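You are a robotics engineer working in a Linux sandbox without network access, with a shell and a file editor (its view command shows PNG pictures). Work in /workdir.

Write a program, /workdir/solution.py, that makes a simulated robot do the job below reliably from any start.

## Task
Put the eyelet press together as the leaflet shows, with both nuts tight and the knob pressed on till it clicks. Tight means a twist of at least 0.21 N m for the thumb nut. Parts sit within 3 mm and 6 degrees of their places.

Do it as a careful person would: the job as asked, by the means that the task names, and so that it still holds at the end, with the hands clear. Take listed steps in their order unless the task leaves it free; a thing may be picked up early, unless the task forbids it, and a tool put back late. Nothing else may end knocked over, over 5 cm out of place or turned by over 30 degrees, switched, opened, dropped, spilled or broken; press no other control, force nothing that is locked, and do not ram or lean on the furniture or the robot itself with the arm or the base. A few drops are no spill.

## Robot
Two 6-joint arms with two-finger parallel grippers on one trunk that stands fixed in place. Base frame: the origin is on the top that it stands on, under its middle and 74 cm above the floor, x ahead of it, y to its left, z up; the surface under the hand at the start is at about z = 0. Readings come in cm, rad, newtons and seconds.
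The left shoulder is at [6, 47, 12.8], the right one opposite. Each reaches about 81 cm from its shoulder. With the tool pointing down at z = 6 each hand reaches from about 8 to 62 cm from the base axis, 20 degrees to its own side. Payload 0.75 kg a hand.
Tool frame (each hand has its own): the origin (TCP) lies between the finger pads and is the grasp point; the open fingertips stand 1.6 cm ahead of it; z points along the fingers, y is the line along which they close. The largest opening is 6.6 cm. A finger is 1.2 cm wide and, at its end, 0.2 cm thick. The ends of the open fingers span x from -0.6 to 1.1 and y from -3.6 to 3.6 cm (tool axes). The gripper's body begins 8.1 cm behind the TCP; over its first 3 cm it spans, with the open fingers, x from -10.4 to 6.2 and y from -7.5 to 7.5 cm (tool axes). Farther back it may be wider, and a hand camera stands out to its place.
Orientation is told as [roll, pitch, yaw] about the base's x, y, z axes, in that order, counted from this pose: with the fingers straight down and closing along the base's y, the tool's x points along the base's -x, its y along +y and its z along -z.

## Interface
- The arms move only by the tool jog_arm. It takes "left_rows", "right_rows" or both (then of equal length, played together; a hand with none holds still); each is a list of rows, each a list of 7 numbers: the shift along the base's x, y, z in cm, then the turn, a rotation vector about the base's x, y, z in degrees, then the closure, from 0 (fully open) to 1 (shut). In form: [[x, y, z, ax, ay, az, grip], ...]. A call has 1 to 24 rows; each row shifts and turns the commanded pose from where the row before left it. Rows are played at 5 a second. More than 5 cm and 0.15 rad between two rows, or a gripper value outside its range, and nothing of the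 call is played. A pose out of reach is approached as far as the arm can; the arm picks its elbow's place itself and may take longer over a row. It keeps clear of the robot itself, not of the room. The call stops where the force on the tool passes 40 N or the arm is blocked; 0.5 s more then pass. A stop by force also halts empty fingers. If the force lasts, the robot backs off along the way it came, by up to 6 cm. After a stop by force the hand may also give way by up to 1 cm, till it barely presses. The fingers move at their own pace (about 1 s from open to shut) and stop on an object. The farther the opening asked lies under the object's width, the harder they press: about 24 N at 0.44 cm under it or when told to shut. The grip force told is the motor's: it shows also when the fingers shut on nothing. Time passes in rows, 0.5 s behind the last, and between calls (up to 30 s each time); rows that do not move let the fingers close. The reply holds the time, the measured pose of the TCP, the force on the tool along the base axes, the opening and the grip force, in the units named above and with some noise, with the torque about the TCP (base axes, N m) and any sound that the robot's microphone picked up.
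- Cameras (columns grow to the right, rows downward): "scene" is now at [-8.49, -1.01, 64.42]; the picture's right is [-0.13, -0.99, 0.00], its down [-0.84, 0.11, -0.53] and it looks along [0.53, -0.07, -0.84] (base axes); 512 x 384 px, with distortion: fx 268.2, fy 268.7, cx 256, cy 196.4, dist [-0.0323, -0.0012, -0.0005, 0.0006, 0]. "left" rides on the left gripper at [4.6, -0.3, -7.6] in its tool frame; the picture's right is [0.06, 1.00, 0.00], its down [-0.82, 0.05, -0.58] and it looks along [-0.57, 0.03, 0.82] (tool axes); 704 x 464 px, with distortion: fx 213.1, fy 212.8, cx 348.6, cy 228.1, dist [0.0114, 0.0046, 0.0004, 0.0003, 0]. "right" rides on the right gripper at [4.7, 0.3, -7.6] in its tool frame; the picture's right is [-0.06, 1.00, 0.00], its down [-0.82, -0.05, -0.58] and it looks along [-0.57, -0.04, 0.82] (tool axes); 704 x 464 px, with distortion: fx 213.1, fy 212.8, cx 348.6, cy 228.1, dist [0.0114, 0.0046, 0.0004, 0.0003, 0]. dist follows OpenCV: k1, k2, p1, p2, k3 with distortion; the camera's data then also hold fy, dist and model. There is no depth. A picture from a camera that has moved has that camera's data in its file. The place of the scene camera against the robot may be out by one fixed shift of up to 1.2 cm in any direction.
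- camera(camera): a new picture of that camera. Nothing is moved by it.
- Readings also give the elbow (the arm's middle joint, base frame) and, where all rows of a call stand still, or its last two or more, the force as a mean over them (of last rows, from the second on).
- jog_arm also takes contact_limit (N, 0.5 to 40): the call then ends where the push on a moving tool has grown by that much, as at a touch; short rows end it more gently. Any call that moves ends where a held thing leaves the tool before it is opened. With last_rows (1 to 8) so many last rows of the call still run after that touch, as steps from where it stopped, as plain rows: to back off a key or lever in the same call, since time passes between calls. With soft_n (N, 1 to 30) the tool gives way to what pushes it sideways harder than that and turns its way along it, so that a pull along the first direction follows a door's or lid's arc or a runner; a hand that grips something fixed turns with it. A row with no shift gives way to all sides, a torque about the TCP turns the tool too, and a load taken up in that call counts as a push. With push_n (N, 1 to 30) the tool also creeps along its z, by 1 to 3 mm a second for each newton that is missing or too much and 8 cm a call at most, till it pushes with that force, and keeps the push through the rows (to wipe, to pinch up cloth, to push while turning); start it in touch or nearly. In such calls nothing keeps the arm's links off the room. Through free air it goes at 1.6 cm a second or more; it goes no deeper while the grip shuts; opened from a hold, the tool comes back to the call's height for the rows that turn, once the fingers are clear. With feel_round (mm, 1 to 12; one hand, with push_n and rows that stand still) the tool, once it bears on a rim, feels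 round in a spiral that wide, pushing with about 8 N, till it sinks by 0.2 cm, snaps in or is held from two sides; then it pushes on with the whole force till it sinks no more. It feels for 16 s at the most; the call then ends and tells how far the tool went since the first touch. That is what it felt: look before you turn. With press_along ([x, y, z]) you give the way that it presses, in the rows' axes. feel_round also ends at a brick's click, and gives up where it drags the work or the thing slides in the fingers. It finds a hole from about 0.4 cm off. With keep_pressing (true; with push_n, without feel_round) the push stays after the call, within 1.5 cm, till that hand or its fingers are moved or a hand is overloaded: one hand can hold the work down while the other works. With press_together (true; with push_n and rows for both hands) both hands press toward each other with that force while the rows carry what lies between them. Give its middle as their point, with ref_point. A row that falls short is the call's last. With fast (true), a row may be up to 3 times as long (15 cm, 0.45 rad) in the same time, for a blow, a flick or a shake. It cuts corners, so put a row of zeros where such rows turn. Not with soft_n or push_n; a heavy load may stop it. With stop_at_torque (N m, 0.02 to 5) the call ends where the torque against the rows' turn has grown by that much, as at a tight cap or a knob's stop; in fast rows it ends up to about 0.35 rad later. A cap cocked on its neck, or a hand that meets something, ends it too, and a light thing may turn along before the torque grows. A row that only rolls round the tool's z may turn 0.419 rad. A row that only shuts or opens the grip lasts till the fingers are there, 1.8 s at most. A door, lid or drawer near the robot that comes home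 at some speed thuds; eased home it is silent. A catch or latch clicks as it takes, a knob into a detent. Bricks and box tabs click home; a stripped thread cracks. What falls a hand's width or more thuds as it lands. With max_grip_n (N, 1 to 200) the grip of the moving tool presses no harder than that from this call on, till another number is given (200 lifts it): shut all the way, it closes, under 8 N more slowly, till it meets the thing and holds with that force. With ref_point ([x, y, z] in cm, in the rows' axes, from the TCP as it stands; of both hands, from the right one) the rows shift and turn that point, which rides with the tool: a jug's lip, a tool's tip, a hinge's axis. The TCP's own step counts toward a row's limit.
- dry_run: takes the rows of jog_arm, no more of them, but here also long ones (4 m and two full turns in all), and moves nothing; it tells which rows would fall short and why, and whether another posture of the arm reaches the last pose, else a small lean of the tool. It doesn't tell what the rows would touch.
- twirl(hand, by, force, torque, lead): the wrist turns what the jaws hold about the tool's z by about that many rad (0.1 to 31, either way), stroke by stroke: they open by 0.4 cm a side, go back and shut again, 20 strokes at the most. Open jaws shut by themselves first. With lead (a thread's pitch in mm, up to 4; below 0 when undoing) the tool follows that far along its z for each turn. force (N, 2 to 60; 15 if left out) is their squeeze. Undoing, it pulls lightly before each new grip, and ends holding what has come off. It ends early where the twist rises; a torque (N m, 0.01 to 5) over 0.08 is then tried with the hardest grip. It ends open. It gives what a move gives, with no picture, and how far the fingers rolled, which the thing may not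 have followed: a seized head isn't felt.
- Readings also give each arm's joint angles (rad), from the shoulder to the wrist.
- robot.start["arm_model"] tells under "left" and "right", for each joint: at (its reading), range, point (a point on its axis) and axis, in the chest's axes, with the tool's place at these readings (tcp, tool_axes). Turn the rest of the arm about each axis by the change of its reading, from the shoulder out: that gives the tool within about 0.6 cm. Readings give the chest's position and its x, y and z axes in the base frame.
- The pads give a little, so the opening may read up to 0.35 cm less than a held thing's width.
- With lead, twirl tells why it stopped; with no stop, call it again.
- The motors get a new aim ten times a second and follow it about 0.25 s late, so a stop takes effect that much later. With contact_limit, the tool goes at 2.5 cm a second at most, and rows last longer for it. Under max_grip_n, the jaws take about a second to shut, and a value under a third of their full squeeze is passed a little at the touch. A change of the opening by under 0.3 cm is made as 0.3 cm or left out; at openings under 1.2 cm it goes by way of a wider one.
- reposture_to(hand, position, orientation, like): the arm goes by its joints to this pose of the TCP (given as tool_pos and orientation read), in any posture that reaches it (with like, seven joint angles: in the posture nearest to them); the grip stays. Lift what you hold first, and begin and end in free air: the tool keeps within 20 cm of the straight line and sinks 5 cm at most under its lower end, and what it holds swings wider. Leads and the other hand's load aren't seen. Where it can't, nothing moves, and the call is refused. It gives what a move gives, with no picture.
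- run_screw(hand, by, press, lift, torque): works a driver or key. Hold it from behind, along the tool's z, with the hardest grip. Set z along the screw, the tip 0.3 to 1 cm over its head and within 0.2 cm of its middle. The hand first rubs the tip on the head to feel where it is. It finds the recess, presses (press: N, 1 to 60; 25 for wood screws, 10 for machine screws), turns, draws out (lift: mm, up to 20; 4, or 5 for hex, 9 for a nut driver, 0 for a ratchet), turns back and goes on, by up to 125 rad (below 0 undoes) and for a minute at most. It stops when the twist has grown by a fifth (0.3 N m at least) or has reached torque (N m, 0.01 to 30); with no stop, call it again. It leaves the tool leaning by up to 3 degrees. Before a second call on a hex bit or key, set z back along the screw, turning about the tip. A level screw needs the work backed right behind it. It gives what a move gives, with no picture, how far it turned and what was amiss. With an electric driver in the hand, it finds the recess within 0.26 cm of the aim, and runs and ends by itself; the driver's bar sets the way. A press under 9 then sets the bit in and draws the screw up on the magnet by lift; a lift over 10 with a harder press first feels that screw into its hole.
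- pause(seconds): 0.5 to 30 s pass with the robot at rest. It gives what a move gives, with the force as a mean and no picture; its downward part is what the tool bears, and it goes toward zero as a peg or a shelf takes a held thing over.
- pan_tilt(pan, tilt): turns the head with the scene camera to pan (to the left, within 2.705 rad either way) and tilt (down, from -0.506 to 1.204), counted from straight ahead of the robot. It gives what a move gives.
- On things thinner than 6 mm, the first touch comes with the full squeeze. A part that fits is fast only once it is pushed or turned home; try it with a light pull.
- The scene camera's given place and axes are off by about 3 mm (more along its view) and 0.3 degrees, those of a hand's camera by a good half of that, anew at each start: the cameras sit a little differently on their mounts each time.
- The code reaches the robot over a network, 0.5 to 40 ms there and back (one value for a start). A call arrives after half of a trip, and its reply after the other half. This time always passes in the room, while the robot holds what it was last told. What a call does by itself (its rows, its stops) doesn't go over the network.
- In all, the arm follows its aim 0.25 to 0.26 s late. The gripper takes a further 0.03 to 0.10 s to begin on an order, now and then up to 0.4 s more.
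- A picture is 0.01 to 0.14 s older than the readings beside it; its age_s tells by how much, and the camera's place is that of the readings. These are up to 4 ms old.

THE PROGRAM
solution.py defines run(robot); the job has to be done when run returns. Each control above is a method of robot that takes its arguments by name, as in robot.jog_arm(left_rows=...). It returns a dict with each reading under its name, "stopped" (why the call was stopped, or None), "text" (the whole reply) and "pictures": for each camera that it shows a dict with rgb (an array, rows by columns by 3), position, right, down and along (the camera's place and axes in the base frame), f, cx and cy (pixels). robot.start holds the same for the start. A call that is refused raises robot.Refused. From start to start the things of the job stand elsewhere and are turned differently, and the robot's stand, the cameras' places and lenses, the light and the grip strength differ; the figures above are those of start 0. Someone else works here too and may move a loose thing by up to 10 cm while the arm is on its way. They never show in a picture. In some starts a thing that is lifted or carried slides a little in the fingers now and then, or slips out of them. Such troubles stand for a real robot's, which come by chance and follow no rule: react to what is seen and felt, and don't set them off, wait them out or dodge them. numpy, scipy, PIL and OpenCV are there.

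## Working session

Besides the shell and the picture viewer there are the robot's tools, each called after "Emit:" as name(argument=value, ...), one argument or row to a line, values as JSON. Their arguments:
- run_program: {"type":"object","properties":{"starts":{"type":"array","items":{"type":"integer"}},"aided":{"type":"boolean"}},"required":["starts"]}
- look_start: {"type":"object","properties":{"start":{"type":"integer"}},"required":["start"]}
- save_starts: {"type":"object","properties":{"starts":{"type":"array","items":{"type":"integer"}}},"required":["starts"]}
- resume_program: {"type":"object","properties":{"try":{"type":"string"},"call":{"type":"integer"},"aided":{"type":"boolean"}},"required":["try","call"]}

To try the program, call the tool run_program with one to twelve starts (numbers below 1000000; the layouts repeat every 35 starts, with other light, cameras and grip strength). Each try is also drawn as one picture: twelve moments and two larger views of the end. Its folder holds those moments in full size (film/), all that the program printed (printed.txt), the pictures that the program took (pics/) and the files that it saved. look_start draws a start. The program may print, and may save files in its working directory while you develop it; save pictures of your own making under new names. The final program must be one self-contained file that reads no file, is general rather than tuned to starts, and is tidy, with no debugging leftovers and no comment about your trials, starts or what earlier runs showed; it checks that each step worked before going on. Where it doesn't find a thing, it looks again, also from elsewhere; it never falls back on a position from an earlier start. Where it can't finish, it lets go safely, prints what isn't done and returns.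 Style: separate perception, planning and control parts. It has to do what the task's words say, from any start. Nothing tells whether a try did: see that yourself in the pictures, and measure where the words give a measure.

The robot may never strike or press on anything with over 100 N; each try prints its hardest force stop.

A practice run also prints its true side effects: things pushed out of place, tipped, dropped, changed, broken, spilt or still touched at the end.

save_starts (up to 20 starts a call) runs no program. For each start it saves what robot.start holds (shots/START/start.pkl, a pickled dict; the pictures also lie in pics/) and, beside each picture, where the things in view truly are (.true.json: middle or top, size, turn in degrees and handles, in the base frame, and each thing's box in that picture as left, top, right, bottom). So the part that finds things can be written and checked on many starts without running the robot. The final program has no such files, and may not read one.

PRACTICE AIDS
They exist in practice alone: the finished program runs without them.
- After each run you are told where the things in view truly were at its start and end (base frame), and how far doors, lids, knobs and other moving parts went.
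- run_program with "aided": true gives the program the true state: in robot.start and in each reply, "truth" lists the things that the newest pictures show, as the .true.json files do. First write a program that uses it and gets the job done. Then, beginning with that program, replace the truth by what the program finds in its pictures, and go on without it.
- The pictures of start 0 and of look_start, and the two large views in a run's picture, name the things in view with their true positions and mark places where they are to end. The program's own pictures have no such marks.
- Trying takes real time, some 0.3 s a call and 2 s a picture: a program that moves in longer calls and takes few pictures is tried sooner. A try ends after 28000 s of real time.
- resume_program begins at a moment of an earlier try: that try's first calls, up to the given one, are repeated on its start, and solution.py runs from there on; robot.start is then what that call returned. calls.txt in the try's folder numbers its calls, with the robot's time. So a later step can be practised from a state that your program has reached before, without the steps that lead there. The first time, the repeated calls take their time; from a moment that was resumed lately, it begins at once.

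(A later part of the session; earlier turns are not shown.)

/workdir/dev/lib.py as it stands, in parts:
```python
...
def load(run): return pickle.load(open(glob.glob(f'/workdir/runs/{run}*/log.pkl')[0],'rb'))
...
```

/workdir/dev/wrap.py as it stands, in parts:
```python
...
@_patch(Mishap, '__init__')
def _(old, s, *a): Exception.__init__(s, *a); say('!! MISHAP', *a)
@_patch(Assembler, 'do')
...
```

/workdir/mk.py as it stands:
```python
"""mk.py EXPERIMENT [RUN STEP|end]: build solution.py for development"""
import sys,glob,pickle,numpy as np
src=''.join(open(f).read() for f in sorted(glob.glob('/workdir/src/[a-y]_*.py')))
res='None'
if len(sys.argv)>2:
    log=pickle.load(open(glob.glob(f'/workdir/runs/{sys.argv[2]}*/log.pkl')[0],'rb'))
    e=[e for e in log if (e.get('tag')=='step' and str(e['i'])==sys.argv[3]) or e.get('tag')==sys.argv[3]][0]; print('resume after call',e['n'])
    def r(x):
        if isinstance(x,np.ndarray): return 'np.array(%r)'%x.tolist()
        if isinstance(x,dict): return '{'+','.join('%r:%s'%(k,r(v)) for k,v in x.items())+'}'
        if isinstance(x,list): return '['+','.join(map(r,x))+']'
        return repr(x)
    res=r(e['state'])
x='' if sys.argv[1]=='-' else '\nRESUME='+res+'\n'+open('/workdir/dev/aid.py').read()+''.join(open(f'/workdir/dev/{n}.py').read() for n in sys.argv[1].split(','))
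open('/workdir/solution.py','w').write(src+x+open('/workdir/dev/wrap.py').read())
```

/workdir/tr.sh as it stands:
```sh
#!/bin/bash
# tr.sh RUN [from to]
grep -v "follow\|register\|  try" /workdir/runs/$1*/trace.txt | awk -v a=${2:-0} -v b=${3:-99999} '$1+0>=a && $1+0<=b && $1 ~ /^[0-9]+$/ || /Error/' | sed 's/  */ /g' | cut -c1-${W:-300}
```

Emit:
run_program(
  starts=[1,2,4,5,7,9,12,14,17,26,30,34],
  aided=true,
)

```text
start 1: the program ran to its end; ended at 226 s after 157 calls; force stops 0; side effects: none; picture: runs/031_start1/film.png
truly, at the start (base frame, cm): bottom die middle [32.0, 8.0, 5.2], turned -90.0 degrees; edge guide middle [16.2, 27.4, 1.5], turned 123.0 degrees; return spring middle [12.5, 10.1, 2.3], turned 159.0 degrees; return spring middle [29.3, 33.2, 1.1], turned 179.0 degrees; ram bar middle [38.0, 27.3, 1.7], turned 99.0 degrees; top die middle [45.1, 14.5, 3.2], turned 84.0 degrees; press head middle [40.5, -43.2, 4.0], turned 175.0 degrees; plunger middle [49.4, 14.6, 3.4], turned 22.0 degrees; cam lever middle [43.8, 5.8, 5.5], turned -107.0 degrees; pivot pin middle [33.6, -34.0, 3.1], turned -92.0 degrees; thumb nut middle [6.1, -20.0, 0.8], turned -120.0 degrees; thumb nut middle [25.1, -32.7, 1.7], turned 6.0 degrees; lever knob middle [13.3, -34.4, 1.8], turned 30.0 degrees; packing card middle [57.5, 69.8, 6.4], turned 0.0 degrees; packing card middle [57.5, 73.4, 6.4], turned 0.0 degrees; packing card middle [57.5, 77.0, 6.4], turned 0.0 degrees
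truly, at the end (base frame, cm): bottom die middle [30.7, 11.7, 5.2], turned -90.0 degrees; edge guide middle [19.8, 26.8, 1.8], turned 135.0 degrees; return spring middle [12.5, 10.1, 2.3], turned 159.0 degrees; return spring middle [28.8, 36.1, 1.1], turned 180.0 degrees; ram bar middle [36.8, 30.9, 1.7], turned 99.0 degrees; top die middle [43.8, 18.1, 3.2], turned 83.0 degrees; press head middle [38.9, -39.7, 4.0], turned 174.0 degrees; plunger middle [48.1, 18.1, 3.4], turned 22.0 degrees; cam lever middle [42.5, 9.4, 5.5], turned -108.0 degrees; pivot pin middle [31.4, -30.3, 2.8], turned -95.0 degrees; thumb nut middle [6.1, -20.0, 0.8], turned -120.0 degrees; thumb nut middle [23.5, -28.9, 1.7], turned 6.0 degrees; lever knob middle [13.3, -34.4, 1.8], turned 30.0 degrees; press bed middle [27.4, -4.1, 8.3], turned -90.0 degrees; press kit board middle [32.5, -4.2, 2.5], turned -90.0 degrees; lining middle [12.9, -80.6, 1.5], its own corners [[9.1, -83.6, 0.1], [4.1, -76.9, 0.1], [9.1, -76.7, 2.8], [21.1, -88.1, 0.1]], 31% lying open
the edge guide would not go in; trying again
the edge guide is not where it was; trying again
the edge guide is not where it was; trying again
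<run_path>.Mishap: the edge guide could not be fitted

start 2: the program ran to its end; ended at 963 s after 680 calls; force stops 0; side effects: none; picture: runs/031_start2/film.png
truly, at the start (base frame, cm): bottom die middle [32.0, 18.0, 5.2], turned -90.0 degrees; edge guide middle [16.5, 31.3, 1.6], turned -166.0 degrees; return spring middle [24.9, 22.8, 3.2], turned 69.0 degrees; return spring middle [17.6, 18.7, 3.2], turned 66.0 degrees; ram bar middle [36.7, 35.9, 1.7], turned 6.0 degrees; top die middle [49.3, 25.0, 3.2], turned 95.0 degrees; press head middle [42.3, -28.7, 4.0], turned 103.0 degrees; plunger middle [35.5, 26.5, 3.4], turned 38.0 degrees; cam lever middle [40.7, -1.0, 5.5], turned 74.0 degrees; pivot pin middle [33.6, -24.0, 3.1], turned -92.0 degrees; thumb nut middle [25.6, -11.4, 1.7], turned 77.0 degrees; thumb nut middle [18.8, -0.4, 1.7], turned 49.0 degrees; lever knob middle [7.9, -25.1, 1.5], turned 78.0 degrees; press bed middle [29.0, 2.0, 8.3], turned -90.0 degrees; press kit board middle [34.0, 2.0, 2.5], turned -90.0 degrees; press leaflet middle [62.1, 3.4, 13.3], turned -89.0 degrees
truly, at the end (base frame, cm): bottom die middle [29.0, 2.0, 3.4], turned -105.0 degrees; return spring middle [29.1, 8.2, 5.4], turned 105.0 degrees; return spring middle [29.1, -4.2, 5.4], turned 30.0 degrees; ram bar middle [29.1, 2.1, 8.5], turned -90.0 degrees; top die middle [29.1, 2.0, 8.2], turned 90.0 degrees; press head middle [29.0, 1.9, 15.2], turned 90.0 degrees; plunger middle [29.1, 1.9, 13.0], turned 45.0 degrees; cam lever middle [29.1, 1.9, 20.1], turned 90.0 degrees; pivot pin middle [28.4, 1.9, 17.0], turned -90.0 degrees; thumb nut middle [29.0, 8.2, 14.6], turned -27.0 degrees; thumb nut middle [29.0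, -4.2, 14.6], turned 19.0 degrees; lever knob middle [29.1, 1.9, 25.3], turned 155.0 degrees; lining middle [12.9, -70.6, 1.5], its own corners [[9.1, -73.6, 0.1], [4.1, -66.9, 0.1], [9.1, -66.7, 2.8], [21.1, -78.1, 0.1]], 31% lying open
the right arm stopped: stopped in row 4 (right hand): the held thing left the tool; the commanded pose is now the measured one; trying again
thumb nut twisted to 0.42 N m
thumb nut twisted to 0.24 N m

start 4: the program ran to its end; ended at 851 s after 588 calls; force stops 0; side effects: none; picture: runs/031_start4/film.png
truly, at the start (base frame, cm): bottom die middle [27.0, 13.0, 5.2], turned -90.0 degrees; edge guide middle [15.4, 31.0, 1.8], turned 61.0 degrees; return spring middle [22.0, 14.2, 3.2], turned -136.0 degrees; return spring middle [9.5, 14.3, 2.3], turned 109.0 degrees; ram bar middle [31.2, 31.6, 1.7], turned 176.0 degrees; top die middle [39.2, 25.2, 3.2], turned -109.0 degrees; press head middle [43.9, -33.0, 4.0], turned -41.0 degrees; plunger middle [48.3, 21.3, 0.9], turned -91.0 degrees; cam lever middle [44.4, -14.3, 5.5], turned -6.0 degrees; pivot pin middle [28.6, -29.0, 3.1], turned -92.0 degrees; thumb nut middle [2.1, -16.7, 0.8], turned 92.0 degrees; thumb nut middle [14.0, -9.4, 1.7], turned 30.0 degrees; lever knob middle [14.4, -31.8, 2.7], turned 47.0 degrees; packing card middle [52.5, 74.8, 6.4], turned 0.0 degrees; packing card middle [52.5, 78.4, 6.4], turned 0.0 degrees; packing card middle [52.5, 82.0, 6.4], turned 0.0 degrees
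truly, at the end (base frame, cm): bottom die middle [24.0, -3.0, 3.4], turned -91.0 degrees; return spring middle [23.9, 3.2, 5.4], turned -180.0 degrees; return spring middle [24.0, -9.2, 5.4], turned 77.0 degrees; ram bar middle [24.0, -3.1, 8.5], turned 90.0 degrees; press head middle [23.9, -3.1, 15.2], turned 90.0 degrees; plunger middle [48.4, 21.6, 0.9], turned -93.0 degrees; cam lever middle [44.4, -14.3, 5.5], turned -6.0 degrees; pivot pin middle [28.3, -29.0, 2.9], turned -95.0 degrees; thumb nut middle [24.0, 3.1, 14.6], turned 29.0 degrees; thumb nut middle [24.0, -9.3, 14.6], turned -26.0 degrees; lever knob middle [14.4, -31.8, 2.7], turned 47.0 degrees; press leaflet middle [57.9, -2.9, 13.3], turned -91.0 degrees; press kit board middle [29.0, -3.0, 2.5], turned -90.0 degrees; press bed middle [24.0, -3.1, 8.3], turned -90.0 degrees; roll of pouch cloth middle [50.4, -75.0, 4.2], turned -180.0 degrees
the return spring does not sit in its place; trying again
the fingers missed the ram bar; trying again
thumb nut twisted to 0.45 N m
thumb nut twisted to 0.33 N m
the fingers missed the plunger; trying again
the fingers missed the plunger; trying again
the plunger is not where it was; trying again
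<run_path>.Mishap: the plunger could not be fitted

start 5: the program ran to its end; ended at 850 s after 598 calls; force stops 0; side effects: none; picture: runs/031_start5/film.png
truly, at the start (base frame, cm): bottom die middle [32.0, 18.0, 5.2], turned -90.0 degrees; edge guide middle [28.8, 35.7, 1.8], turned 176.0 degrees; return spring middle [17.6, 25.2, 3.2], turned 50.0 degrees; return spring middle [14.3, 36.8, 1.1], turned -92.0 degrees; ram bar middle [45.6, 27.3, 1.7], turned -113.0 degrees; top die middle [37.8, 38.4, 3.2], turned -83.0 degrees; press head middle [40.1, -29.4, 4.0], turned 176.0 degrees; plunger middle [36.2, 27.7, 3.4], turned -173.0 degrees; cam lever middle [34.2, -18.8, 5.5], turned 0.0 degrees; pivot pin middle [33.6, -24.0, 3.1], turned -92.0 degrees; thumb nut middle [10.0, -23.2, 0.8], turned 48.0 degrees; thumb nut middle [27.4, -12.1, 1.7], turned -140.0 degrees; lever knob middle [18.5, -31.6, 2.7], turned 107.0 degrees; press bed middle [29.0, 2.0, 8.3], turned -90.0 degrees; press kit board middle [34.0, 2.0, 2.5], turned -90.0 degrees; press leaflet middle [62.5, 2.0, 13.3], turned -90.0 degrees
truly, at the end (base frame, cm): bottom die middle [28.9, 2.0, 3.4], turned -106.0 degrees; return spring middle [29.0, 8.3, 5.4], turned -15.0 degrees; return spring middle [28.9, -4.2, 5.4], turned -137.0 degrees; ram bar middle [28.9, 2.0, 8.5], turned -90.0 degrees; top die middle [28.9, 2.1, 8.2], turned -136.0 degrees; press head middle [28.9, 1.9, 15.2], turned -90.0 degrees; cam lever middle [28.9, 2.0, 20.1], turned 90.0 degrees; pivot pin middle [27.1, 2.0, 17.0], turned -91.0 degrees; thumb nut middle [29.0, 8.2, 14.6], turned -58.0 degrees; thumb nut middle [29.0, -4.2, 14.6], turned -117.0 degrees; lever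 knob middle [18.5, -31.6, 2.7], turned 107.0 degrees; press bed middle [29.0, 2.0, 8.3], turned -90.0 degrees; press kit board middle [34.0, 2.0, 2.5], turned -90.0 degrees; lining middle [12.9, -70.6, 1.5], its own corners [[9.1, -73.6, 0.1], [4.1, -66.9, 0.1], [9.1, -66.7, 2.8], [21.1, -78.1, 0.1]], 31% lying open; press leaflet middle [62.5, 2.0, 13.3], turned -90.0 degrees
the right arm stopped: stopped in row 1 (right hand): the held thing left the tool; the commanded pose is now the measured one; trying again
thumb nut twisted to 0.36 N m
thumb nut twisted to 0.39 N m
the pivot pin stuck 1.2 cm short; trying again
the right arm stopped: stopped in row 9 (right hand): the held thing left the tool; the commanded pose is now the measured one; trying again
the left arm stopped: stopped in row 9 (left hand): the held thing left the tool; the commanded pose is now the measured one; trying again
<run_path>.Mishap: the pivot pin could not be fitted

start 7: the program ran to its end; ended at 906 s after 663 calls; force stops 0; side effects: none; picture: runs/031_start7/film.png
truly, at the start (base frame, cm): bottom die middle [32.0, 13.0, 5.2], turned -90.0 degrees; edge guide middle [22.9, 33.1, 1.8], turned 88.0 degrees; return spring middle [9.9, 21.0, 2.3], turned 98.0 degrees; return spring middle [5.2, 26.2, 2.3], turned 49.0 degrees; ram bar middle [42.4, 32.8, 1.7], turned 110.0 degrees; top die middle [37.6, 22.0, 3.2], turned -170.0 degrees; press head middle [45.0, -35.6, 4.0], turned -178.0 degrees; plunger middle [51.2, 23.6, 2.5], turned 37.0 degrees; cam lever middle [38.0, -13.2, 5.5], turned 129.0 degrees; pivot pin middle [33.6, -29.0, 3.1], turned -92.0 degrees; thumb nut middle [14.3, -21.0, 0.8], turned 173.0 degrees; thumb nut middle [16.0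, -12.0, 1.3], turned -81.0 degrees; lever knob middle [4.0, -33.0, 1.8], turned -90.0 degrees; press bed middle [29.0, -3.0, 8.3], turned -90.0 degrees; press kit board middle [34.0, -3.0, 2.5], turned -90.0 degrees; press leaflet middle [62.5, -3.0, 13.3], turned -90.0 degrees
truly, at the end (base frame, cm): bottom die middle [29.0, -3.1, 3.4], turned -90.0 degrees; edge guide middle [32.8, -3.1, 4.0], turned 90.0 degrees; return spring middle [28.9, 3.1, 5.4], turned 165.0 degrees; return spring middle [29.0, -9.2, 5.4], turned -30.0 degrees; ram bar middle [28.9, -3.1, 8.5], turned 90.0 degrees; top die middle [29.0, -3.1, 8.2], turned 164.0 degrees; press head middle [29.0, -3.2, 15.2], turned -90.0 degrees; cam lever middle [29.0, -3.2, 20.1], turned 91.0 degrees; pivot pin middle [28.2, -3.2, 17.0], turned 90.0 degrees; thumb nut middle [29.0, 3.1, 14.6], turned 138.0 degrees; thumb nut middle [29.0, -9.3, 14.6], turned 128.0 degrees; lever knob middle [4.0, -33.0, 1.8], turned -90.0 degrees; press bed middle [29.0, -3.1, 8.3], turned -90.0 degrees; press kit board middle [34.0, -3.0, 2.5], turned -90.0 degrees; press leaflet middle [62.5, -3.0, 13.3], turned -90.0 degrees
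the right arm stopped: stopped in row 4 (right hand): the held thing left the tool; the commanded pose is now the measured one; trying again
the thumb nut is not where it was; trying again
thumb nut twisted to 0.54 N m
thumb nut twisted to 0.59 N m
the pivot pin stuck 0.4 cm short; trying again
the right arm stopped: stopped in row 9 (right hand): the held thing left the tool; the commanded pose is now the measured one; trying again
the right arm stopped: stopped in row 10 (right hand): the held thing left the tool; the commanded pose is now the measured one; trying again
<run_path>.Mishap: the pivot pin could not be fitted

start 9: the program ran to its end; ended at 1030 s after 751 calls; force stops 0; side effects: none; picture: runs/031_start9/film.png
truly, at the start (base frame, cm): bottom die middle [32.0, 18.0, 5.2], turned -90.0 degrees; edge guide middle [10.8, 18.4, 0.9], turned -153.0 degrees; return spring middle [26.6, 30.1, 3.2], turned 61.0 degrees; return spring middle [8.4, 31.6, 2.3], turned -11.0 degrees; ram bar middle [42.5, 27.0, 1.7], turned -90.0 degrees; top die middle [49.5, 26.3, 3.2], turned -16.0 degrees; press head middle [36.0, -34.6, 4.0], turned -74.0 degrees; plunger middle [37.3, 34.1, 3.4], turned 174.0 degrees; cam lever middle [37.4, -15.0, 5.5], turned 130.0 degrees; pivot pin middle [33.6, -24.0, 3.1], turned -92.0 degrees; thumb nut middle [16.6, -19.4, 1.1], turned -79.0 degrees; thumb nut middle [12.1, -13.1, 0.8], turned 51.0 degrees; lever knob middle [17.0, -36.9, 1.8], turned 180.0 degrees; press bed middle [29.0, 2.0, 8.3], turned -90.0 degrees; press kit board middle [34.0, 2.0, 2.5], turned -90.0 degrees; press leaflet middle [63.1, 0.7, 13.3], turned -89.0 degrees
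truly, at the end (base frame, cm): bottom die middle [29.0, 2.1, 3.4], turned -102.0 degrees; edge guide middle [32.9, 2.0, 4.0], turned -90.0 degrees; return spring middle [29.1, 8.2, 5.4], turned -5.0 degrees; return spring middle [29.0, -4.2, 5.4], turned -120.0 degrees; ram bar middle [29.0, 2.1, 8.5], turned -90.0 degrees; top die middle [29.1, 2.1, 8.2], turned -30.0 degrees; press head middle [29.1, 2.0, 15.2], turned -90.0 degrees; plunger middle [29.2, 2.0, 13.0], turned -170.0 degrees; cam lever middle [29.1, 2.1, 20.1], turned 90.0 degrees; pivot pin middle [28.5, 2.0, 17.0], turned -90.0 degrees; thumb nut middle [29.1, 8.3, 14.6], turned 98.0 degrees; thumb nut middle [29.1, -4.1, 14.6], turned 21.0 degrees; lever knob middle [29.1, 2.1, 25.3], turned -16.0 degrees; lining middle [12.9, -70.6, 1.5], its own corners [[9.1, -73.6, 0.1], [4.1, -66.9, 0.1], [9.1, -66.7, 2.8], [21.1, -78.1, 0.1]], 31% lying open
the right arm stopped: stopped in row 5 (right hand): the held thing left the tool; the commanded pose is now the measured one; trying again
the right arm stopped: stopped in row 5 (right hand): the held thing left the tool; the commanded pose is now the measured one; trying again
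the right arm stopped: stopped in row 4 (right hand): the held thing left the tool; the commanded pose is now the measured one; trying again
thumb nut twisted to 0.56 N m
thumb nut twisted to 0.29 N m
the pivot pin would not go in; trying again

start 12: the program ran to its end; ended at 838 s after 600 calls; force stops 0; side effects: none; picture: runs/031_start12/film.png
truly, at the start (base frame, cm): bottom die middle [32.0, 18.0, 5.2], turned -90.0 degrees; edge guide middle [25.8, 33.8, 1.8], turned -176.0 degrees; return spring middle [27.4, 29.1, 3.2], turned -156.0 degrees; return spring middle [19.9, 28.4, 3.2], turned -170.0 degrees; ram bar middle [35.6, 40.2, 1.7], turned -14.0 degrees; top die middle [46.9, 34.9, 3.2], turned 100.0 degrees; press head middle [48.0, -28.5, 4.0], turned 53.0 degrees; plunger middle [35.7, 24.6, 3.4], turned 85.0 degrees; cam lever middle [45.3, -10.7, 5.5], turned 93.0 degrees; pivot pin middle [33.6, -24.0, 3.1], turned -92.0 degrees; thumb nut middle [28.3, -15.8, 1.7], turned -88.0 degrees; thumb nut middle [16.5, -4.4, 1.0], turned -95.0 degrees; lever knob middle [8.2, -28.3, 1.8], turned 88.0 degrees; press bed middle [29.0, 2.0, 8.3], turned -90.0 degrees; press kit board middle [34.0, 2.0, 2.5], turned -90.0 degrees; press leaflet middle [62.7, 2.0, 13.3], turned -91.0 degrees
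truly, at the end (base frame, cm): bottom die middle [29.0, 2.1, 3.4], turned -105.0 degrees; return spring middle [29.1, 8.3, 5.4], turned 150.0 degrees; return spring middle [28.9, -4.1, 5.4], turned 105.0 degrees; ram bar middle [29.0, 2.1, 8.5], turned -91.0 degrees; press head middle [29.1, 2.0, 15.2], turned 90.0 degrees; cam lever middle [29.0, 2.0, 20.1], turned 90.0 degrees; pivot pin middle [27.1, 2.0, 17.0], turned -88.0 degrees; thumb nut middle [29.0, 8.3, 14.6], turned -43.0 degrees; thumb nut middle [29.0, -4.1, 14.6], turned -58.0 degrees; lever knob middle [8.2, -28.3, 1.8], turned 88.0 degrees; press bed middle [29.0, 2.1, 8.3], turned -90.0 degrees; press kit board middle [34.0, 2.0, 2.5], turned -90.0 degrees; lining middle [12.9, -70.6, 1.5], its own corners [[9.1, -73.6, 0.1], [4.1, -66.9, 0.1], [9.1, -66.7, 2.8], [21.1, -78.1, 0.1]], 31% lying open; press leaflet middle [62.7, 2.0, 13.3], turned -91.0 degrees
the right arm stopped: stopped in row 3 (right hand): the held thing left the tool; the commanded pose is now the measured one; trying again
thumb nut twisted to 0.58 N m
thumb nut twisted to 0.58 N m
the pivot pin stuck 1.1 cm short; trying again
the right arm stopped: stopped in row 10 (right hand): the held thing left the tool; the commanded pose is now the measured one; trying again
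the left arm stopped: stopped in row 9 (left hand): the held thing left the tool; the commanded pose is now the measured one; trying again
<run_path>.Mishap: the pivot pin could not be fitted

start 14: the program ran to its end; ended at 887 s after 647 calls; force stops 0; side effects: none; picture: runs/031_start14/film.png
truly, at the start (base frame, cm): bottom die middle [32.0, 18.0, 5.2], turned -90.0 degrees; edge guide middle [28.3, 37.6, 1.8], turned -36.0 degrees; return spring middle [18.4, 24.9, 3.2], turned 47.0 degrees; return spring middle [25.6, 23.0, 3.2], turned 151.0 degrees; ram bar middle [43.1, 26.4, 1.7], turned 77.0 degrees; top die middle [50.3, 27.9, 3.2], turned -44.0 degrees; press head middle [49.2, -30.2, 4.0], turned 127.0 degrees; plunger middle [39.5, 38.2, 3.4], turned -73.0 degrees; cam lever middle [39.3, 10.9, 5.5], turned -148.0 degrees; pivot pin middle [33.6, -24.0, 3.1], turned -92.0 degrees; thumb nut middle [18.1, -9.9, 1.7], turned 39.0 degrees; thumb nut middle [24.3, -12.5, 1.7], turned 69.0 degrees; lever knob middle [8.6, -27.1, 1.8], turned 132.0 degrees; press bed middle [29.0, 2.0, 8.3], turned -90.0 degrees; press kit board middle [34.0, 2.0, 2.5], turned -90.0 degrees; press leaflet middle [62.5, 2.0, 13.3], turned -90.0 degrees
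truly, at the end (base frame, cm): bottom die middle [29.0, 1.9, 3.4], turned -105.0 degrees; edge guide middle [32.8, 1.9, 4.0], turned 90.0 degrees; return spring middle [29.0, 8.1, 5.4], turned 106.0 degrees; return spring middle [28.9, -4.3, 5.4], turned -179.0 degrees; ram bar middle [29.0, 1.9, 8.5], turned 90.0 degrees; top die middle [29.0, 2.0, 8.2], turned -104.0 degrees; press head middle [28.9, 1.8, 15.2], turned -90.0 degrees; plunger middle [28.9, 1.8, 13.0], turned -56.0 degrees; cam lever middle [28.9, 1.9, 20.1], turned -89.0 degrees; pivot pin middle [28.0, 1.8, 17.0], turned -90.0 degrees; thumb nut middle [29.0, 8.1, 14.6], turned 30.0 degrees; thumb nut middle [29.0, -4.3, 14.6], turned 19.0 degrees; lever knob middle [8.6, -27.1, 1.8], turned 132.0 degrees; press bed middle [29.0, 1.9, 8.3], turned -90.0 degrees; press kit board middle [34.0, 2.0, 2.5], turned -90.0 degrees; press leaflet middle [62.5, 2.0, 13.3], turned -90.0 degrees
the edge guide is not where it was; trying again
thumb nut twisted to 0.39 N m
thumb nut twisted to 0.38 N m
the pivot pin would not go in; trying again
the pivot pin stuck 0.4 cm short; trying again
the right arm stopped: stopped in row 9 (right hand): the held thing left the tool; the commanded pose is now the measured one; trying again
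<run_path>.Mishap: the pivot pin could not be fitted

start 17: the program ran to its end; ended at 889 s after 640 calls; force stops 0; side effects: none; picture: runs/031_start17/film.png
truly, at the start (base frame, cm): bottom die middle [32.0, 13.0, 5.2], turned -90.0 degrees; edge guide middle [26.2, 34.0, 1.8], turned -50.0 degrees; return spring middle [12.0, 14.3, 2.3], turned 104.0 degrees; return spring middle [20.8, 15.2, 3.2], turned 79.0 degrees; ram bar middle [47.2, 28.1, 1.7], turned -22.0 degrees; top die middle [32.8, 34.6, 3.2], turned -116.0 degrees; press head middle [49.1, -34.8, 4.0], turned 114.0 degrees; plunger middle [38.7, 20.7, 3.4], turned -155.0 degrees; cam lever middle [41.6, -16.5, 5.5], turned 21.0 degrees; pivot pin middle [33.6, -29.0, 3.1], turned -92.0 degrees; thumb nut middle [10.9, -16.4, 0.8], turned 159.0 degrees; thumb nut middle [16.0, -27.5, 0.8], turned 66.0 degrees; lever knob middle [20.6, -39.4, 2.7], turned 69.0 degrees; packing card middle [57.5, 74.8, 6.4], turned 0.0 degrees; packing card middle [57.5, 78.4, 6.4], turned 0.0 degrees
truly, at the end (base frame, cm): bottom die middle [29.0, -3.1, 3.4], turned -90.0 degrees; edge guide middle [32.8, -3.0, 4.0], turned -90.0 degrees; return spring middle [29.0, 3.1, 5.4], turned 165.0 degrees; return spring middle [28.9, -9.2, 5.4], turned 75.0 degrees; ram bar middle [29.0, -3.0, 8.5], turned -90.0 degrees; top die middle [29.0, -3.1, 8.2], turned -150.0 degrees; press head middle [29.1, -3.1, 15.2], turned -90.0 degrees; cam lever middle [29.0, -3.1, 20.1], turned 90.0 degrees; pivot pin middle [27.2, -3.1, 17.0], turned -86.0 degrees; thumb nut middle [29.0, 3.2, 14.6], turned 141.0 degrees; thumb nut middle [29.0, -9.2, 14.6], turned 109.0 degrees; lever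 knob middle [20.6, -39.4, 2.7], turned 69.0 degrees; press bed middle [29.0, -3.0, 8.3], turned -90.0 degrees; press kit board middle [34.0, -3.0, 2.5], turned -90.0 degrees; press leaflet middle [62.5, -3.0, 13.3], turned -90.0 degrees
the right arm stopped: stopped in row 3 (right hand): the held thing left the tool; the commanded pose is now the measured one; trying again
thumb nut twisted to 0.65 N m
thumb nut twisted to 0.35 N m
the pivot pin stuck 1.1 cm short; trying again
the right arm stopped: stopped in row 9 (right hand): the held thing left the tool; the commanded pose is now the measured one; trying again
the right arm stopped: stopped in row 7 (right hand): the held thing left the tool; the commanded pose is now the measured one; trying again
<run_path>.Mishap: the pivot pin could not be fitted

start 26: the program ran to its end; ended at 889 s after 622 calls; force stops 0; side effects: none; picture: runs/031_start26/film.png
truly, at the start (base frame, cm): bottom die middle [22.0, 18.0, 5.2], turned -90.0 degrees; edge guide middle [5.6, 23.9, 1.4], turned 122.0 degrees; return spring middle [13.8, 35.5, 3.2], turned -81.0 degrees; return spring middle [11.7, 28.8, 3.2], turned -113.0 degrees; ram bar middle [25.7, 35.4, 1.7], turned 174.0 degrees; top die middle [37.4, 25.6, 3.2], turned -169.0 degrees; press head middle [26.1, -35.4, 4.0], turned -90.0 degrees; plunger middle [29.3, 25.6, 3.4], turned 89.0 degrees; cam lever middle [25.0, -18.2, 5.5], turned 26.0 degrees; pivot pin middle [23.6, -24.0, 3.1], turned -92.0 degrees; thumb nut middle [7.8, -6.3, 1.7], turned 80.0 degrees; thumb nut middle [8.3, -16.4, 1.7], turned 89.0 degrees; lever knob middle [-1.5, -27.5, 1.5], turned -94.0 degrees; press bed middle [19.0, 2.0, 8.3], turned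 -90.0 degrees; press kit board middle [24.0, 2.0, 2.5], turned -90.0 degrees; press leaflet middle [52.5, 2.0, 13.3], turned -90.0 degrees
truly, at the end (base frame, cm): bottom die middle [19.1, 2.0, 3.4], turned -90.0 degrees; return spring middle [19.0, 8.2, 5.4], turned -15.0 degrees; return spring middle [19.0, -4.1, 5.4], turned 135.0 degrees; ram bar middle [19.0, 2.0, 8.5], turned 90.0 degrees; press head middle [19.1, 2.1, 15.2], turned -90.0 degrees; cam lever middle [19.1, 2.1, 20.1], turned 90.0 degrees; pivot pin middle [18.4, 2.1, 17.0], turned -90.0 degrees; thumb nut middle [19.0, 8.2, 14.6], turned 64.0 degrees; thumb nut middle [19.0, -4.2, 14.6], turned 53.0 degrees; lever knob middle [-1.5, -27.5, 1.5], turned -94.0 degrees; press bed middle [19.0, 2.0, 8.3], turned -90.0 degrees; press kit board middle [24.0, 2.0, 2.5], turned -90.0 degrees; packing card middle [47.5, 79.8, 6.4], turned 0.0 degrees; lining middle [2.9, -70.6, 1.5], its own corners [[-0.9, -73.6, 0.1], [-5.9, -67.0, 0.1], [-0.8, -66.7, 2.8], [11.1, -78.1, 0.1]], 31% lying open
thumb nut twisted to 0.28 N m
thumb nut twisted to 0.40 N m
the lever knob is not where it was; trying again
the lever knob is not where it was; trying again
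the lever knob is not where it was; trying again
<run_path>.Mishap: the lever knob could not be fitted

start 30: the program ran to its end; ended at 724 s after 528 calls; force stops 0; side effects: none; picture: runs/031_start30/film.png
truly, at the start (base frame, cm): bottom die middle [22.0, 18.0, 5.2], turned -90.0 degrees; edge guide middle [14.4, 28.6, 1.8], turned 29.0 degrees; return spring middle [18.2, 35.0, 3.2], turned -36.0 degrees; return spring middle [2.0, 29.4, 2.3], turned 163.0 degrees; ram bar middle [32.5, 27.0, 1.7], turned -90.0 degrees; top die middle [38.0, 27.1, 3.2], turned -142.0 degrees; press head middle [36.5, -31.2, 4.0], turned 11.0 degrees; plunger middle [24.4, 32.0, 3.6], turned -79.0 degrees; cam lever middle [28.6, 10.7, 5.5], turned -136.0 degrees; pivot pin middle [23.6, -24.0, 3.1], turned -92.0 degrees; thumb nut middle [2.0, -16.6, 0.8], turned -65.0 degrees; thumb nut middle [6.6, -5.3, 1.2], turned 63.0 degrees; lever knob middle [12.3, -32.7, 2.7], turned 162.0 degrees; press leaflet middle [52.3, 3.6, 13.3], turned -89.0 degrees; press kit board middle [24.0, 2.0, 2.5], turned -90.0 degrees; press bed middle [19.0, 2.0, 8.3], turned -90.0 degrees
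truly, at the end (base frame, cm): bottom die middle [19.0, 2.0, 3.4], turned -90.0 degrees; return spring middle [18.9, 8.3, 5.4], turned 29.0 degrees; return spring middle [19.0, -4.2, 5.4], turned 74.0 degrees; ram bar middle [19.0, 2.0, 8.5], turned -90.0 degrees; press head middle [19.0, 2.1, 15.2], turned 90.0 degrees; plunger middle [24.6, 32.0, 3.5], turned -79.0 degrees; cam lever middle [28.6, 10.7, 5.5], turned -136.0 degrees; pivot pin middle [23.4, -23.9, 2.9], turned -95.0 degrees; thumb nut middle [19.0, 8.2, 14.6], turned -59.0 degrees; thumb nut middle [19.0, -4.1, 14.7], turned 113.0 degrees; lever knob middle [12.3, -32.7, 2.7], turned 162.0 degrees; lining middle [2.9, -70.6, 1.5], its own corners [[-0.9, -73.6, 0.1], [-5.9, -67.0, 0.1], [-0.8, -66.7, 2.8], [11.1, -78.1, 0.1]], 31% lying open; roll of pouch cloth middle [45.4, -70.0, 4.2], turned -180.0 degrees; packing card middle [47.5, 79.8, 6.4], turned 0.0 degrees
thumb nut twisted to 0.52 N m
the thumb nut stuck 0.7 cm short; trying again
the thumb nut does not sit in its place; trying again
no way to take the thumb nut to its place; trying again
<run_path>.Mishap: the thumb nut could not be fitted

start 34: the program ran to its end; ended at 1044 s after 691 calls; force stops 0; side effects: none; picture: runs/031_start34/film.png
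truly, at the start (base frame, cm): bottom die middle [32.0, 8.0, 5.2], turned -90.0 degrees; edge guide middle [15.9, 30.3, 0.7], turned 65.0 degrees; return spring middle [27.4, 12.4, 3.2], turned 105.0 degrees; return spring middle [18.4, 19.6, 3.2], turned -116.0 degrees; ram bar middle [49.6, 16.1, 1.7], turned -2.0 degrees; top die middle [37.6, 28.3, 3.2], turned -160.0 degrees; press head middle [41.5, -39.7, 4.0], turned 0.0 degrees; plunger middle [34.6, 18.4, 3.5], turned 28.0 degrees; cam lever middle [45.2, 2.5, 5.5], turned -81.0 degrees; pivot pin middle [33.6, -34.0, 3.1], turned -92.0 degrees; thumb nut middle [22.7, -20.9, 1.7], turned 66.0 degrees; thumb nut middle [17.9, -27.2, 1.7], turned 17.0 degrees; lever knob middle [21.3, -44.8, 2.7], turned 166.0 degrees; packing card middle [57.5, 69.8, 6.4], turned 0.0 degrees; packing card middle [57.5, 73.4, 6.4], turned 0.0 degrees; packing card middle [57.5, 77.0, 6.4], turned 0.0 degrees
truly, at the end (base frame, cm): bottom die middle [29.0, -7.9, 3.4], turned -150.0 degrees; edge guide middle [32.8, -8.0, 4.0], turned -89.0 degrees; return spring middle [29.1, -1.7, 5.4], turned 75.0 degrees; return spring middle [29.0, -14.1, 5.4], turned 90.0 degrees; ram bar middle [29.0, -7.9, 8.5], turned -90.0 degrees; top die middle [29.0, -7.9, 8.2], turned -177.0 degrees; press head middle [29.0, -8.0, 15.2], turned 90.0 degrees; plunger middle [29.0, -8.1, 13.0], turned -101.0 degrees; cam lever middle [28.9, -8.0, 20.1], turned -90.0 degrees; pivot pin middle [28.3, -8.0, 17.0], turned -90.0 degrees; thumb nut middle [29.0, -1.8, 14.6], turned 19.0 degrees; thumb nut middle [29.0, -14.2, 14.6], turned -10.0 degrees; lever knob middle [28.9, -8.0, 25.3], turned -14.0 degrees; lining middle [12.9, -80.6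, 1.5], its own corners [[9.1, -83.6, 0.1], [4.1, -76.9, 0.1], [9.2, -76.7, 2.8], [21.1, -88.1, 0.1]], 31% lying open
the fingers missed the bottom die; trying again
thumb nut twisted to 0.30 N m
thumb nut twisted to 0.55 N m
```

```bash
cd /workdir; for s in 1 2 4 5 7 9 12 14 17 26 30 34; do echo "== $s"; grep -E "MISHAP|TRUTH|STEP" runs/031_start$s/trace.txt | awk '/STEP/{st=$3" "$4" "$5; next} {print "["st"]", $0}' | grep -v "TRUTH.*\(5\.4\|8\.2\|14\.6\|13\.0\|15\.4\|25\.3\|3\.4\|2\.9\|2\.8\)\] [0-9]" | sed 's/; the commanded.*//; s/stopped: stopped in//; s/  */ /g; s/!! MISHAP//; s/(right hand): the held thing//' | cut -c1-130 | head -9; done
```

```text
== 1
[0 edge guide] 44 TRUTH pivot pin [33.6, -34.0, 3.1] -> [33.4, -33.6, 3.0] 116 -96.0
[0 edge guide] 45 TRUTH press bed [29.0, -8.0, 8.3] -> [28.8, -7.5, 8.3] 0 -90.0
[0 edge guide] 46 TRUTH bottom die [32.0, 8.0, 5.2] -> [31.8, 8.5, 5.2] 0 -90.0
[0 edge guide] 46 TRUTH ram bar [38.0, 27.3, 1.7] -> [37.8, 27.8, 1.7] 0 99.0
[0 edge guide] 46 TRUTH top die [45.1, 14.5, 3.2] -> [44.9, 15.0, 3.2] 0 84.0
[0 edge guide] 46 TRUTH press head [40.5, -43.2, 4.0] -> [40.3, -42.7, 4.0] 0 175.0
[0 edge guide] 46 TRUTH cam lever [43.8, 5.8, 5.5] -> [43.6, 6.3, 5.5] 0 -107.0
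[0 edge guide] 46 TRUTH thumb nut [25.1, -32.7, 1.7] -> [24.9, -32.1, 1.7] 0 6.0
[0 edge guide] 46 TRUTH press kit board [34.0, -8.0, 2.5] -> [33.8, -7.4, 2.5] 0 -90.0
== 2
[7 thumb nut] 293  the right arm row 4  left the tool
[7 thumb nut] 374 TRUTH thumb nut [29.0, 8.2, 15.4] -> [29.0, 8.2, 14.9] 0 133.0
[8 thumb nut] 507 TRUTH thumb nut [29.0, -4.2, 15.4] -> [29.0, -4.2, 14.9] 0 120.0
== 4
[3 return spring] 159  the return spring does not sit in its place
[4 ram bar] 212 TRUTH ram bar [31.2, 31.6, 1.7] -> [34.1, 30.5, 1.7] 0 176.0
[4 ram bar] 213 TRUTH ram bar [34.1, 30.5, 1.7] -> [34.6, 30.3, 1.7] 1 176.0
[4 ram bar] 214 TRUTH ram bar [34.6, 30.3, 1.7] -> [37.2, 29.2, 1.7] 0 176.0
[4 ram bar] 218 TRUTH ram bar [37.2, 29.2, 1.7] -> [37.9, 28.7, 1.7] 0 178.0
[4 ram bar] 218  the fingers missed the ram bar
[7 thumb nut] 385 TRUTH thumb nut [24.0, 3.2, 15.4] -> [24.0, 3.2, 14.9] 0 127.0
[8 thumb nut] 503 TRUTH thumb nut [24.0, -9.3, 15.4] -> [24.0, -9.2, 14.9] 0 75.0
[9 plunger real] 560  the fingers missed the plunger
== 5
[7 thumb nut] 247  the right arm row 1  left the tool
[7 thumb nut] 320 TRUTH thumb nut [29.0, 8.2, 15.4] -> [29.0, 8.2, 14.9] 0 41.0
[8 thumb nut] 437 TRUTH thumb nut [29.0, -4.2, 15.4] -> [29.0, -4.2, 14.9] 0 -19.0
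[11 pivot pin] 577  the pivot pin stuck 1.2 cm short
[11 pivot pin] 579  the right arm row 9  left the tool
[11 pivot pin] 598  the left arm row 9 (left hand): the held thing left the tool
[11 pivot pin] 598  the pivot pin could not be fitted
== 7
[7 thumb nut] 308  the right arm row 4  left the tool
[7 thumb nut] 316 TRUTH thumb nut [14.3, -21.0, 0.8] -> [11.4, -17.1, 0.8] 0 173.0
[7 thumb nut] 317  the thumb nut is not where it was
[7 thumb nut] 318 TRUTH thumb nut [11.4, -17.1, 0.8] -> [9.7, -14.9, 0.8] 0 173.0
[7 thumb nut] 358 TRUTH thumb nut [29.0, 3.1, 15.8] -> [29.0, 3.2, 15.3] 0 10.0
[7 thumb nut] 389 TRUTH thumb nut [29.0, 3.2, 15.3] -> [29.0, 3.2, 14.8] 0 23.0
[8 thumb nut] 503 TRUTH thumb nut [29.0, -9.2, 15.4] -> [29.0, -9.2, 14.9] 0 -109.0
[11 pivot pin] 643  the pivot pin stuck 0.4 cm short
[11 pivot pin] 645  the right arm row 9  left the tool
== 9
[6 press head] 223  the right arm row 5  left the tool
[6 press head] 241  the right arm row 5  left the tool
[7 thumb nut] 285  the right arm row 4  left the tool
[7 thumb nut] 357 TRUTH thumb nut [29.0, 8.2, 15.4] -> [29.0, 8.2, 14.9] 0 -94.0
[8 thumb nut] 474 TRUTH thumb nut [29.0, -4.2, 15.5] -> [29.0, -4.2, 15.0] 0 76.0
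[11 pivot pin] 670  the pivot pin would not go in
[11 pivot pin] 683 TRUTH pivot pin [21.1, -29.0, 3.2] -> [20.5, -29.6, 1.6] 85 136.0
== 12
[7 thumb nut] 240  the right arm row 3  left the tool
[7 thumb nut] 313 TRUTH thumb nut [29.0, 8.2, 15.4] -> [29.0, 8.2, 14.9] 0 86.0
[8 thumb nut] 431 TRUTH thumb nut [29.0, -4.2, 15.4] -> [29.0, -4.2, 14.9] 0 69.0
[11 pivot pin] 580  the pivot pin stuck 1.1 cm short
[11 pivot pin] 582  the right arm row 10  left the tool
[11 pivot pin] 600  the left arm row 9 (left hand): the held thing left the tool
[11 pivot pin] 600  the pivot pin could not be fitted
== 14
[0 edge guide] 16 TRUTH edge guide [28.3, 37.6, 1.8] -> [32.9, 37.0, 1.8] 0 -37.0
[0 edge guide] 17  the edge guide is not where it was
[0 edge guide] 18 TRUTH edge guide [32.9, 37.0, 1.8] -> [36.6, 36.4, 1.8] 0 -38.0
[7 thumb nut] 312 TRUTH thumb nut [29.0, 8.2, 15.4] -> [29.0, 8.2, 14.9] 0 129.0
[8 thumb nut] 425 TRUTH thumb nut [29.0, -4.2, 15.4] -> [29.0, -4.3, 14.9] 0 118.0
[11 pivot pin] 595  the pivot pin would not go in
[11 pivot pin] 645  the pivot pin stuck 0.4 cm short
[11 pivot pin] 647  the right arm row 9  left the tool
[11 pivot pin] 647  the pivot pin could not be fitted
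== 17
[7 thumb nut] 252  the right arm row 3  left the tool
[7 thumb nut] 324 TRUTH thumb nut [29.0, 3.2, 15.4] -> [29.0, 3.2, 14.9] 0 -97.0
[8 thumb nut] 446 TRUTH thumb nut [29.0, -9.2, 15.4] -> [29.0, -9.2, 14.9] 0 -150.0
[11 pivot pin] 619  the pivot pin stuck 1.1 cm short
[11 pivot pin] 621  the right arm row 9  left the tool
[11 pivot pin] 640  the right arm row 7  left the tool
[11 pivot pin] 640  the pivot pin could not be fitted
== 26
[7 thumb nut] 333 TRUTH thumb nut [19.0, 8.2, 15.4] -> [19.0, 8.2, 14.9] 0 165.0
[8 thumb nut] 455 TRUTH thumb nut [19.0, -4.2, 15.4] -> [19.0, -4.2, 14.9] 0 178.0
[12 lever knob] 605  the lever knob is not where it was
[12 lever knob] 614  the lever knob is not where it was
[12 lever knob] 622  the lever knob is not where it was
[12 lever knob] 622  the lever knob could not be fitted
== 30
[7 thumb nut] 336 TRUTH thumb nut [19.0, 8.2, 15.4] -> [19.0, 8.2, 14.9] 0 70.0
[8 thumb nut] 478  the thumb nut stuck 0.7 cm short
[8 thumb nut] 488 TRUTH thumb nut [30.9, -4.0, 2.3] -> [30.9, -4.3, 2.2] 90 166.0
[8 thumb nut] 518 TRUTH thumb nut [19.0, -4.2, 15.8] -> [19.0, -4.1, 14.7] 180 113.0
[8 thumb nut] 521  the thumb nut does not sit in its place
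[8 thumb nut] 528  no way to take the thumb nut to its place
[8 thumb nut] 528  the thumb nut could not be fitted
== 34
[1 bottom die] 91  the fingers missed the bottom die
[7 thumb nut] 387 TRUTH thumb nut [29.0, -1.8, 15.4] -> [29.0, -1.8, 14.9] 0 122.0
[8 thumb nut] 503 TRUTH thumb nut [29.0, -14.2, 15.4] -> [29.0, -14.2, 14.9] 0 114.0
```

```bash
cd /workdir && export W=150; ./tr.sh 031_start1/ 14 60 2>/dev/null | grep -v TRUTH; echo; ./tr.sh 031_start12 228 243; echo; ./tr.sh 031_start9 216 224; python3 - <<'E'
exec(open('dev/lib.py').read())
for run,a,b in (('031_start12',232,243),('031_start9',220,225)):
  for e in load(run):
    if e['call'] not in('note','start','camera') and a<=e['n']<=b: r=e['r']; print(e['n'],e['call'],len(e['kw'].get('right_rows',[])),r['time_s'],r['right_tool_pos'],r['right_opening'],r['right_grip_force'],r['right_ft_force'],r.get('heard'))
E
```

```text
230 aim 32,-22,-31 -14,-3,-52 -15,1,-44 -3,-0,-30 | -0.3 0.1 0.1 F 3.2 6.2 -2.3
231 slide -6,-5,-38 | -0.4 0.2 0.1 F 4.6 6.9 -1.6
234 slide -5,-2,189 -5,-7,90 -4,-3,7 | -0.0 -0.0 -0.1 F 2.9 6.4 2.3
235 opening right 5.05 -> 5.10
238 refit press head [ 0.8 -0.5 0.3 mm -0.0 -0.0 0.1] 0.74 at [ 0.4 -0.8 112.2 mm -0.0 -0.1 -0.0] [237, 238]
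238 STEP 7 thumb nut real 586
238 plan R 0.5 | [ 27.8 -15.8 3.1] lean 30 az 2 q5 99 | [28.9 7.7 16.1] lean 30 az 75 q5 -11 Seat 2.1s
239 opening right 3.90 -> 4.17
240 > jog_arm stopped in row 3 (right hand): the held thing left the tool; the commanded pose is now the measured one
240 !! MISHAP the right arm stopped: stopped in row 3 (right hand): the held thing left the tool; the commanded pose is now the measured one

217 aim 1,-9,-6 | 0.0 -0.1 -0.1 F 0.4 -1.2 1.2
219 slide -4,-2,104 -1,6,-9 | -0.1 -0.1 -0.2 F 0.1 -0.6 0.7
220 opening right 0.00 -> 4.18
223 > jog_arm stopped in row 5 (right hand): the held thing left the tool; the commanded pose is now the measured one
223 !! MISHAP the right arm stopped: stopped in row 5 (right hand): the held thing left the tool; the commanded pose is now the measured one
232 jog_arm 2 309.3 [29.37, 1.69, 18.32] 4.2 32.8 [3.6, 9.2, -2.3] None
233 jog_arm 2 310.2 [29.37, 1.64, 17.34] 4.2 33.5 [3.3, 8.1, -1.8] None
234 jog_arm 2 311.1 [29.35, 1.64, 16.51] 4.2 32.7 [2.9, 6.4, 2.3] None
235 jog_arm 1 312.0 [29.32, 1.66, 16.52] 5.1 0.0 [2.7, 5.5, 1.2] None
236 jog_arm 6 313.8 [29.51, 0.47, 19.27] 5.1 0.1 [0.6, 0.7, -2.0] None
239 jog_arm 1 317.0 [29.52, 0.42, 19.54] 4.17 16.3 [-0.5, -1.2, 0.5] None
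240 jog_arm 17 318.9 [28.22, -2.35, 19.55] 4.0 0.1 [1.6, 2.6, 1.4] None
241 reposture_to 0 319.7 [28.13, -2.44, 19.51] 4.0 0.1 [0.2, -0.2, -0.7] None
242 reposture_to 0 320.4 [28.14, -2.43, 19.51] 4.0 0.1 [-1.2, -1.6, -0.8] None
243 jog_arm 0 324.2 [28.16, -2.41, 19.56] 4.0 0.0 [-1.3, -0.4, -1.7] None
220 jog_arm 1 278.2 [35.72, -34.64, 5.39] 4.18 27.2 [2.1, -1.7, 6.3] None
221 jog_arm 4 279.5 [35.55, -34.72, 6.45] 4.18 27.3 [0.7, -0.1, -7.0] None
222 jog_arm 0 283.1 [35.6, -34.71, 6.53] 4.18 27.1 [0.4, 0.2, -5.6] None
223 jog_arm 16 285.3 [36.36, -33.27, 16.24] 0.0 18.9 [0.3, -0.1, 0.4] None
224 reposture_to 0 286.0 [36.36, -33.27, 16.24] 0.0 18.7 [-0.3, -0.6, 0.7] None
225 jog_arm 1 286.9 [36.37, -33.27, 16.24] 0.81 0.0 [-0.2, 0.0, -0.4] None
```

```bash
cd /workdir && sed -i 's#/workdir/runs/$1\*/trace.txt#$(ls -d /workdir/runs/$1 /workdir/runs/$1* 2>/dev/null | head -1)/trace.txt#' tr.sh && sed -i "s#def load(run): .*#def load(run): return pickle.load(open(sorted(glob.glob(f'/workdir/runs/{run}*/log.pkl'),key=len)[0],'rb'))#" dev/lib.py && sed -i "s#glob.glob(f'/workdir/runs/{sys.argv\[2\]}\*/log.pkl')\[0\]#sorted(glob.glob(f'/workdir/runs/{sys.argv[2]}*/log.pkl'),key=len)[0]#" mk.py; export W=150; ./tr.sh 031_start1 14 60 | grep -v TRUTH; echo; ./tr.sh 031_start12 553 582;  echo; ./tr.sh 031_start7 622 644
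```

```text
14 STEP 0 edge guide real 18
14 plan L 1.1749999999999998 | [15.7 28.1 2.7] lean 20 az 123 q5 -3 | [32.8 -8.9 5.2] lean 20 az -90 q5 -148 Seat 2.2s
15 opening left 2.50 -> 2.52
17 refit edge guide [ -2.9 -1.7 0.2 mm 0.0 -0.0 0.2] 0.57 at [-132.6 351.2 -2.6 mm -3.8 12.6 33.0] [17]
19 aim 1,1,-2 | 0.0 0.1 0.1 F 0.7 -0.4 2.0
21 slide 2,1,94 -11,-2,1 | 0.2 0.1 -0.3 F 0.1 0.2 1.3
22 opening left 0.00 -> 1.29
29 refit edge guide [ 0.0 1.5 -0.2 mm 8.2 -0.1 0.0] 0.89 at [ 36.4 0.7 54.9 mm 8.4 0.1 -0.4] [28, 29]
32 refit edge guide [ -0.0 -0.0 -0.2 mm 0.1 0.0 -0.0] 0.88 at [ 36.8 -11.7 54.5 mm -2.4 -0.1 0.4] [31, 32]
39 aim -5,-125,176 -27,-87,137 -28,-87,121 -31,-67,109 -31,-71,108 -35,-75,101 | -0.4 0.3 -0.2 F 4.1 -15.7 9.9
41 slide -25,-59,98 -18,-51,68 | 0.9 -0.0 -0.5 F 0.9 -10.6 8.3
48 aim -7,-42,30 -6,-38,32 -4,-44,30 -20,-15,20 -22,-23,9 -22,-14,4 | 0.1 0.2 -0.1 F 4.5 -18.7 9.9
49 slide -11,-16,47 | 0.0 -0.2 -0.3 F 1.2 -10.2 12.7
56 aim -12,-1,-19 -18,-3,-20 -19,-6,-20 -18,-5,-22 -16,-0,-20 -20,2,-16 | 0.4 0.1 -0.5 F 1.4 -12.1 5.4
57 slide -12,-6,46 | -0.1 -0.1 -0.7 F -0.3 -8.1 12.7
60 refit edge guide [ -0.1 -0.0 0.0 mm 0.1 0.0 0.3] 0.88 at [ 40.6 -7.4 36.1 mm 0.4 -0.2 -0.4] [59, 60]

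553 opening right 0.00 -> 1.45
559 refit pivot pin [ 0.6 -0.4 -0.2 mm -0.0 0.2 -0.3] 0.79 at [-46.1 -0.1 160.8 mm 0.3 -89.6 0.0] [558, 559]
561 aim -4,4,19 | -0.3 0.1 0.2 F -2.2 -4.8 -2.2
563 slide -5,14,33 -5,14,33 | -0.2 0.2 0.3 F -2.0 -2.6 0.5
566 aim -9,-12,5 1,7,-5 | -0.2 -0.1 -0.1 F -1.5 -4.7 -2.3
567 slide -5,14,32 | -0.3 0.1 -0.0 F -3.5 -6.7 -0.2
569 aim 1,-4,2 | 0.2 0.0 -0.2 F -1.3 -5.6 -1.5
570 slide 4,-2,-14 | 0.2 0.1 -0.3 F -2.5 -4.8 -2.7
575 slide 1,0,352 -3,4,279 -5,3,207 -4,4,132 -7,11,130 | -0.3 0.6 0.1 F -6.1 -10.6 -0.8
576 slide -10,12,128 | -0.6 0.7 0.6 F -5.8 -9.3 -0.4
578 refit pivot pin [ 0.6 0.1 0.5 mm -0.0 0.1 -0.0] 0.67 at [ 15.1 0.1 161.0 mm 1.0 -89.2 0.0] [577, 578]
579 slide -3,7,115 | -0.2 0.9 0.6 F -6.1 -10.1 -0.6
580 slide -8,11,113 | -0.3 1.0 0.6 F -7.2 -12.2 0.5
580 !! MISHAP the pivot pin stuck 1.1 cm short
582 > jog_arm stopped in row 10 (right hand): the held thing left the tool; the commanded pose is now the measured one
582 !! MISHAP the right arm stopped: stopped in row 10 (right hand): the held thing left the tool; the commanded pose is now the measured one

623 aim 3,9,-5 | 0.6 0.1 -0.2 F -0.1 1.0 2.1
625 slide -9,-7,93 0,-2,-1 | 0.1 -0.0 -0.4 F -1.5 -2.2 0.3
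626 opening right 0.00 -> 1.45
630 refit pivot pin [ 0.1 0.1 -0.7 mm 0.0 0.1 0.1] 0.80 at [-40.0 -1.6 160.8 mm -0.6 -90.0 0.0] [629, 630]
632 aim 2,-2,-4 | 0.3 0.0 -0.2 F -1.7 -3.9 -1.4
633 slide 5,1,-6 | 0.4 0.0 -0.2 F -1.0 -5.4 -1.8
637 slide 2,0,336 -0,-1,249 7,0,162 5,9,129 | 0.0 0.2 0.0 F -4.3 -7.9 -1.5
638 slide 1,12,128 | -0.3 0.5 0.2 F -5.7 -9.3 0.5
640 refit pivot pin [ -0.2 -0.0 -0.3 mm -0.0 -0.0 -0.1] 0.70 at [ 15.2 -0.4 160.9 mm 0.3 -89.3 0.0] [639, 640]
641 slide -4,6,120 | -0.4 0.9 0.1 F -5.0 -8.9 -0.8
643 slide -5,3,47 -7,6,39 | -0.2 0.6 -0.0 F -3.8 -6.4 -2.8
643 !! MISHAP the pivot pin stuck 0.4 cm short
```

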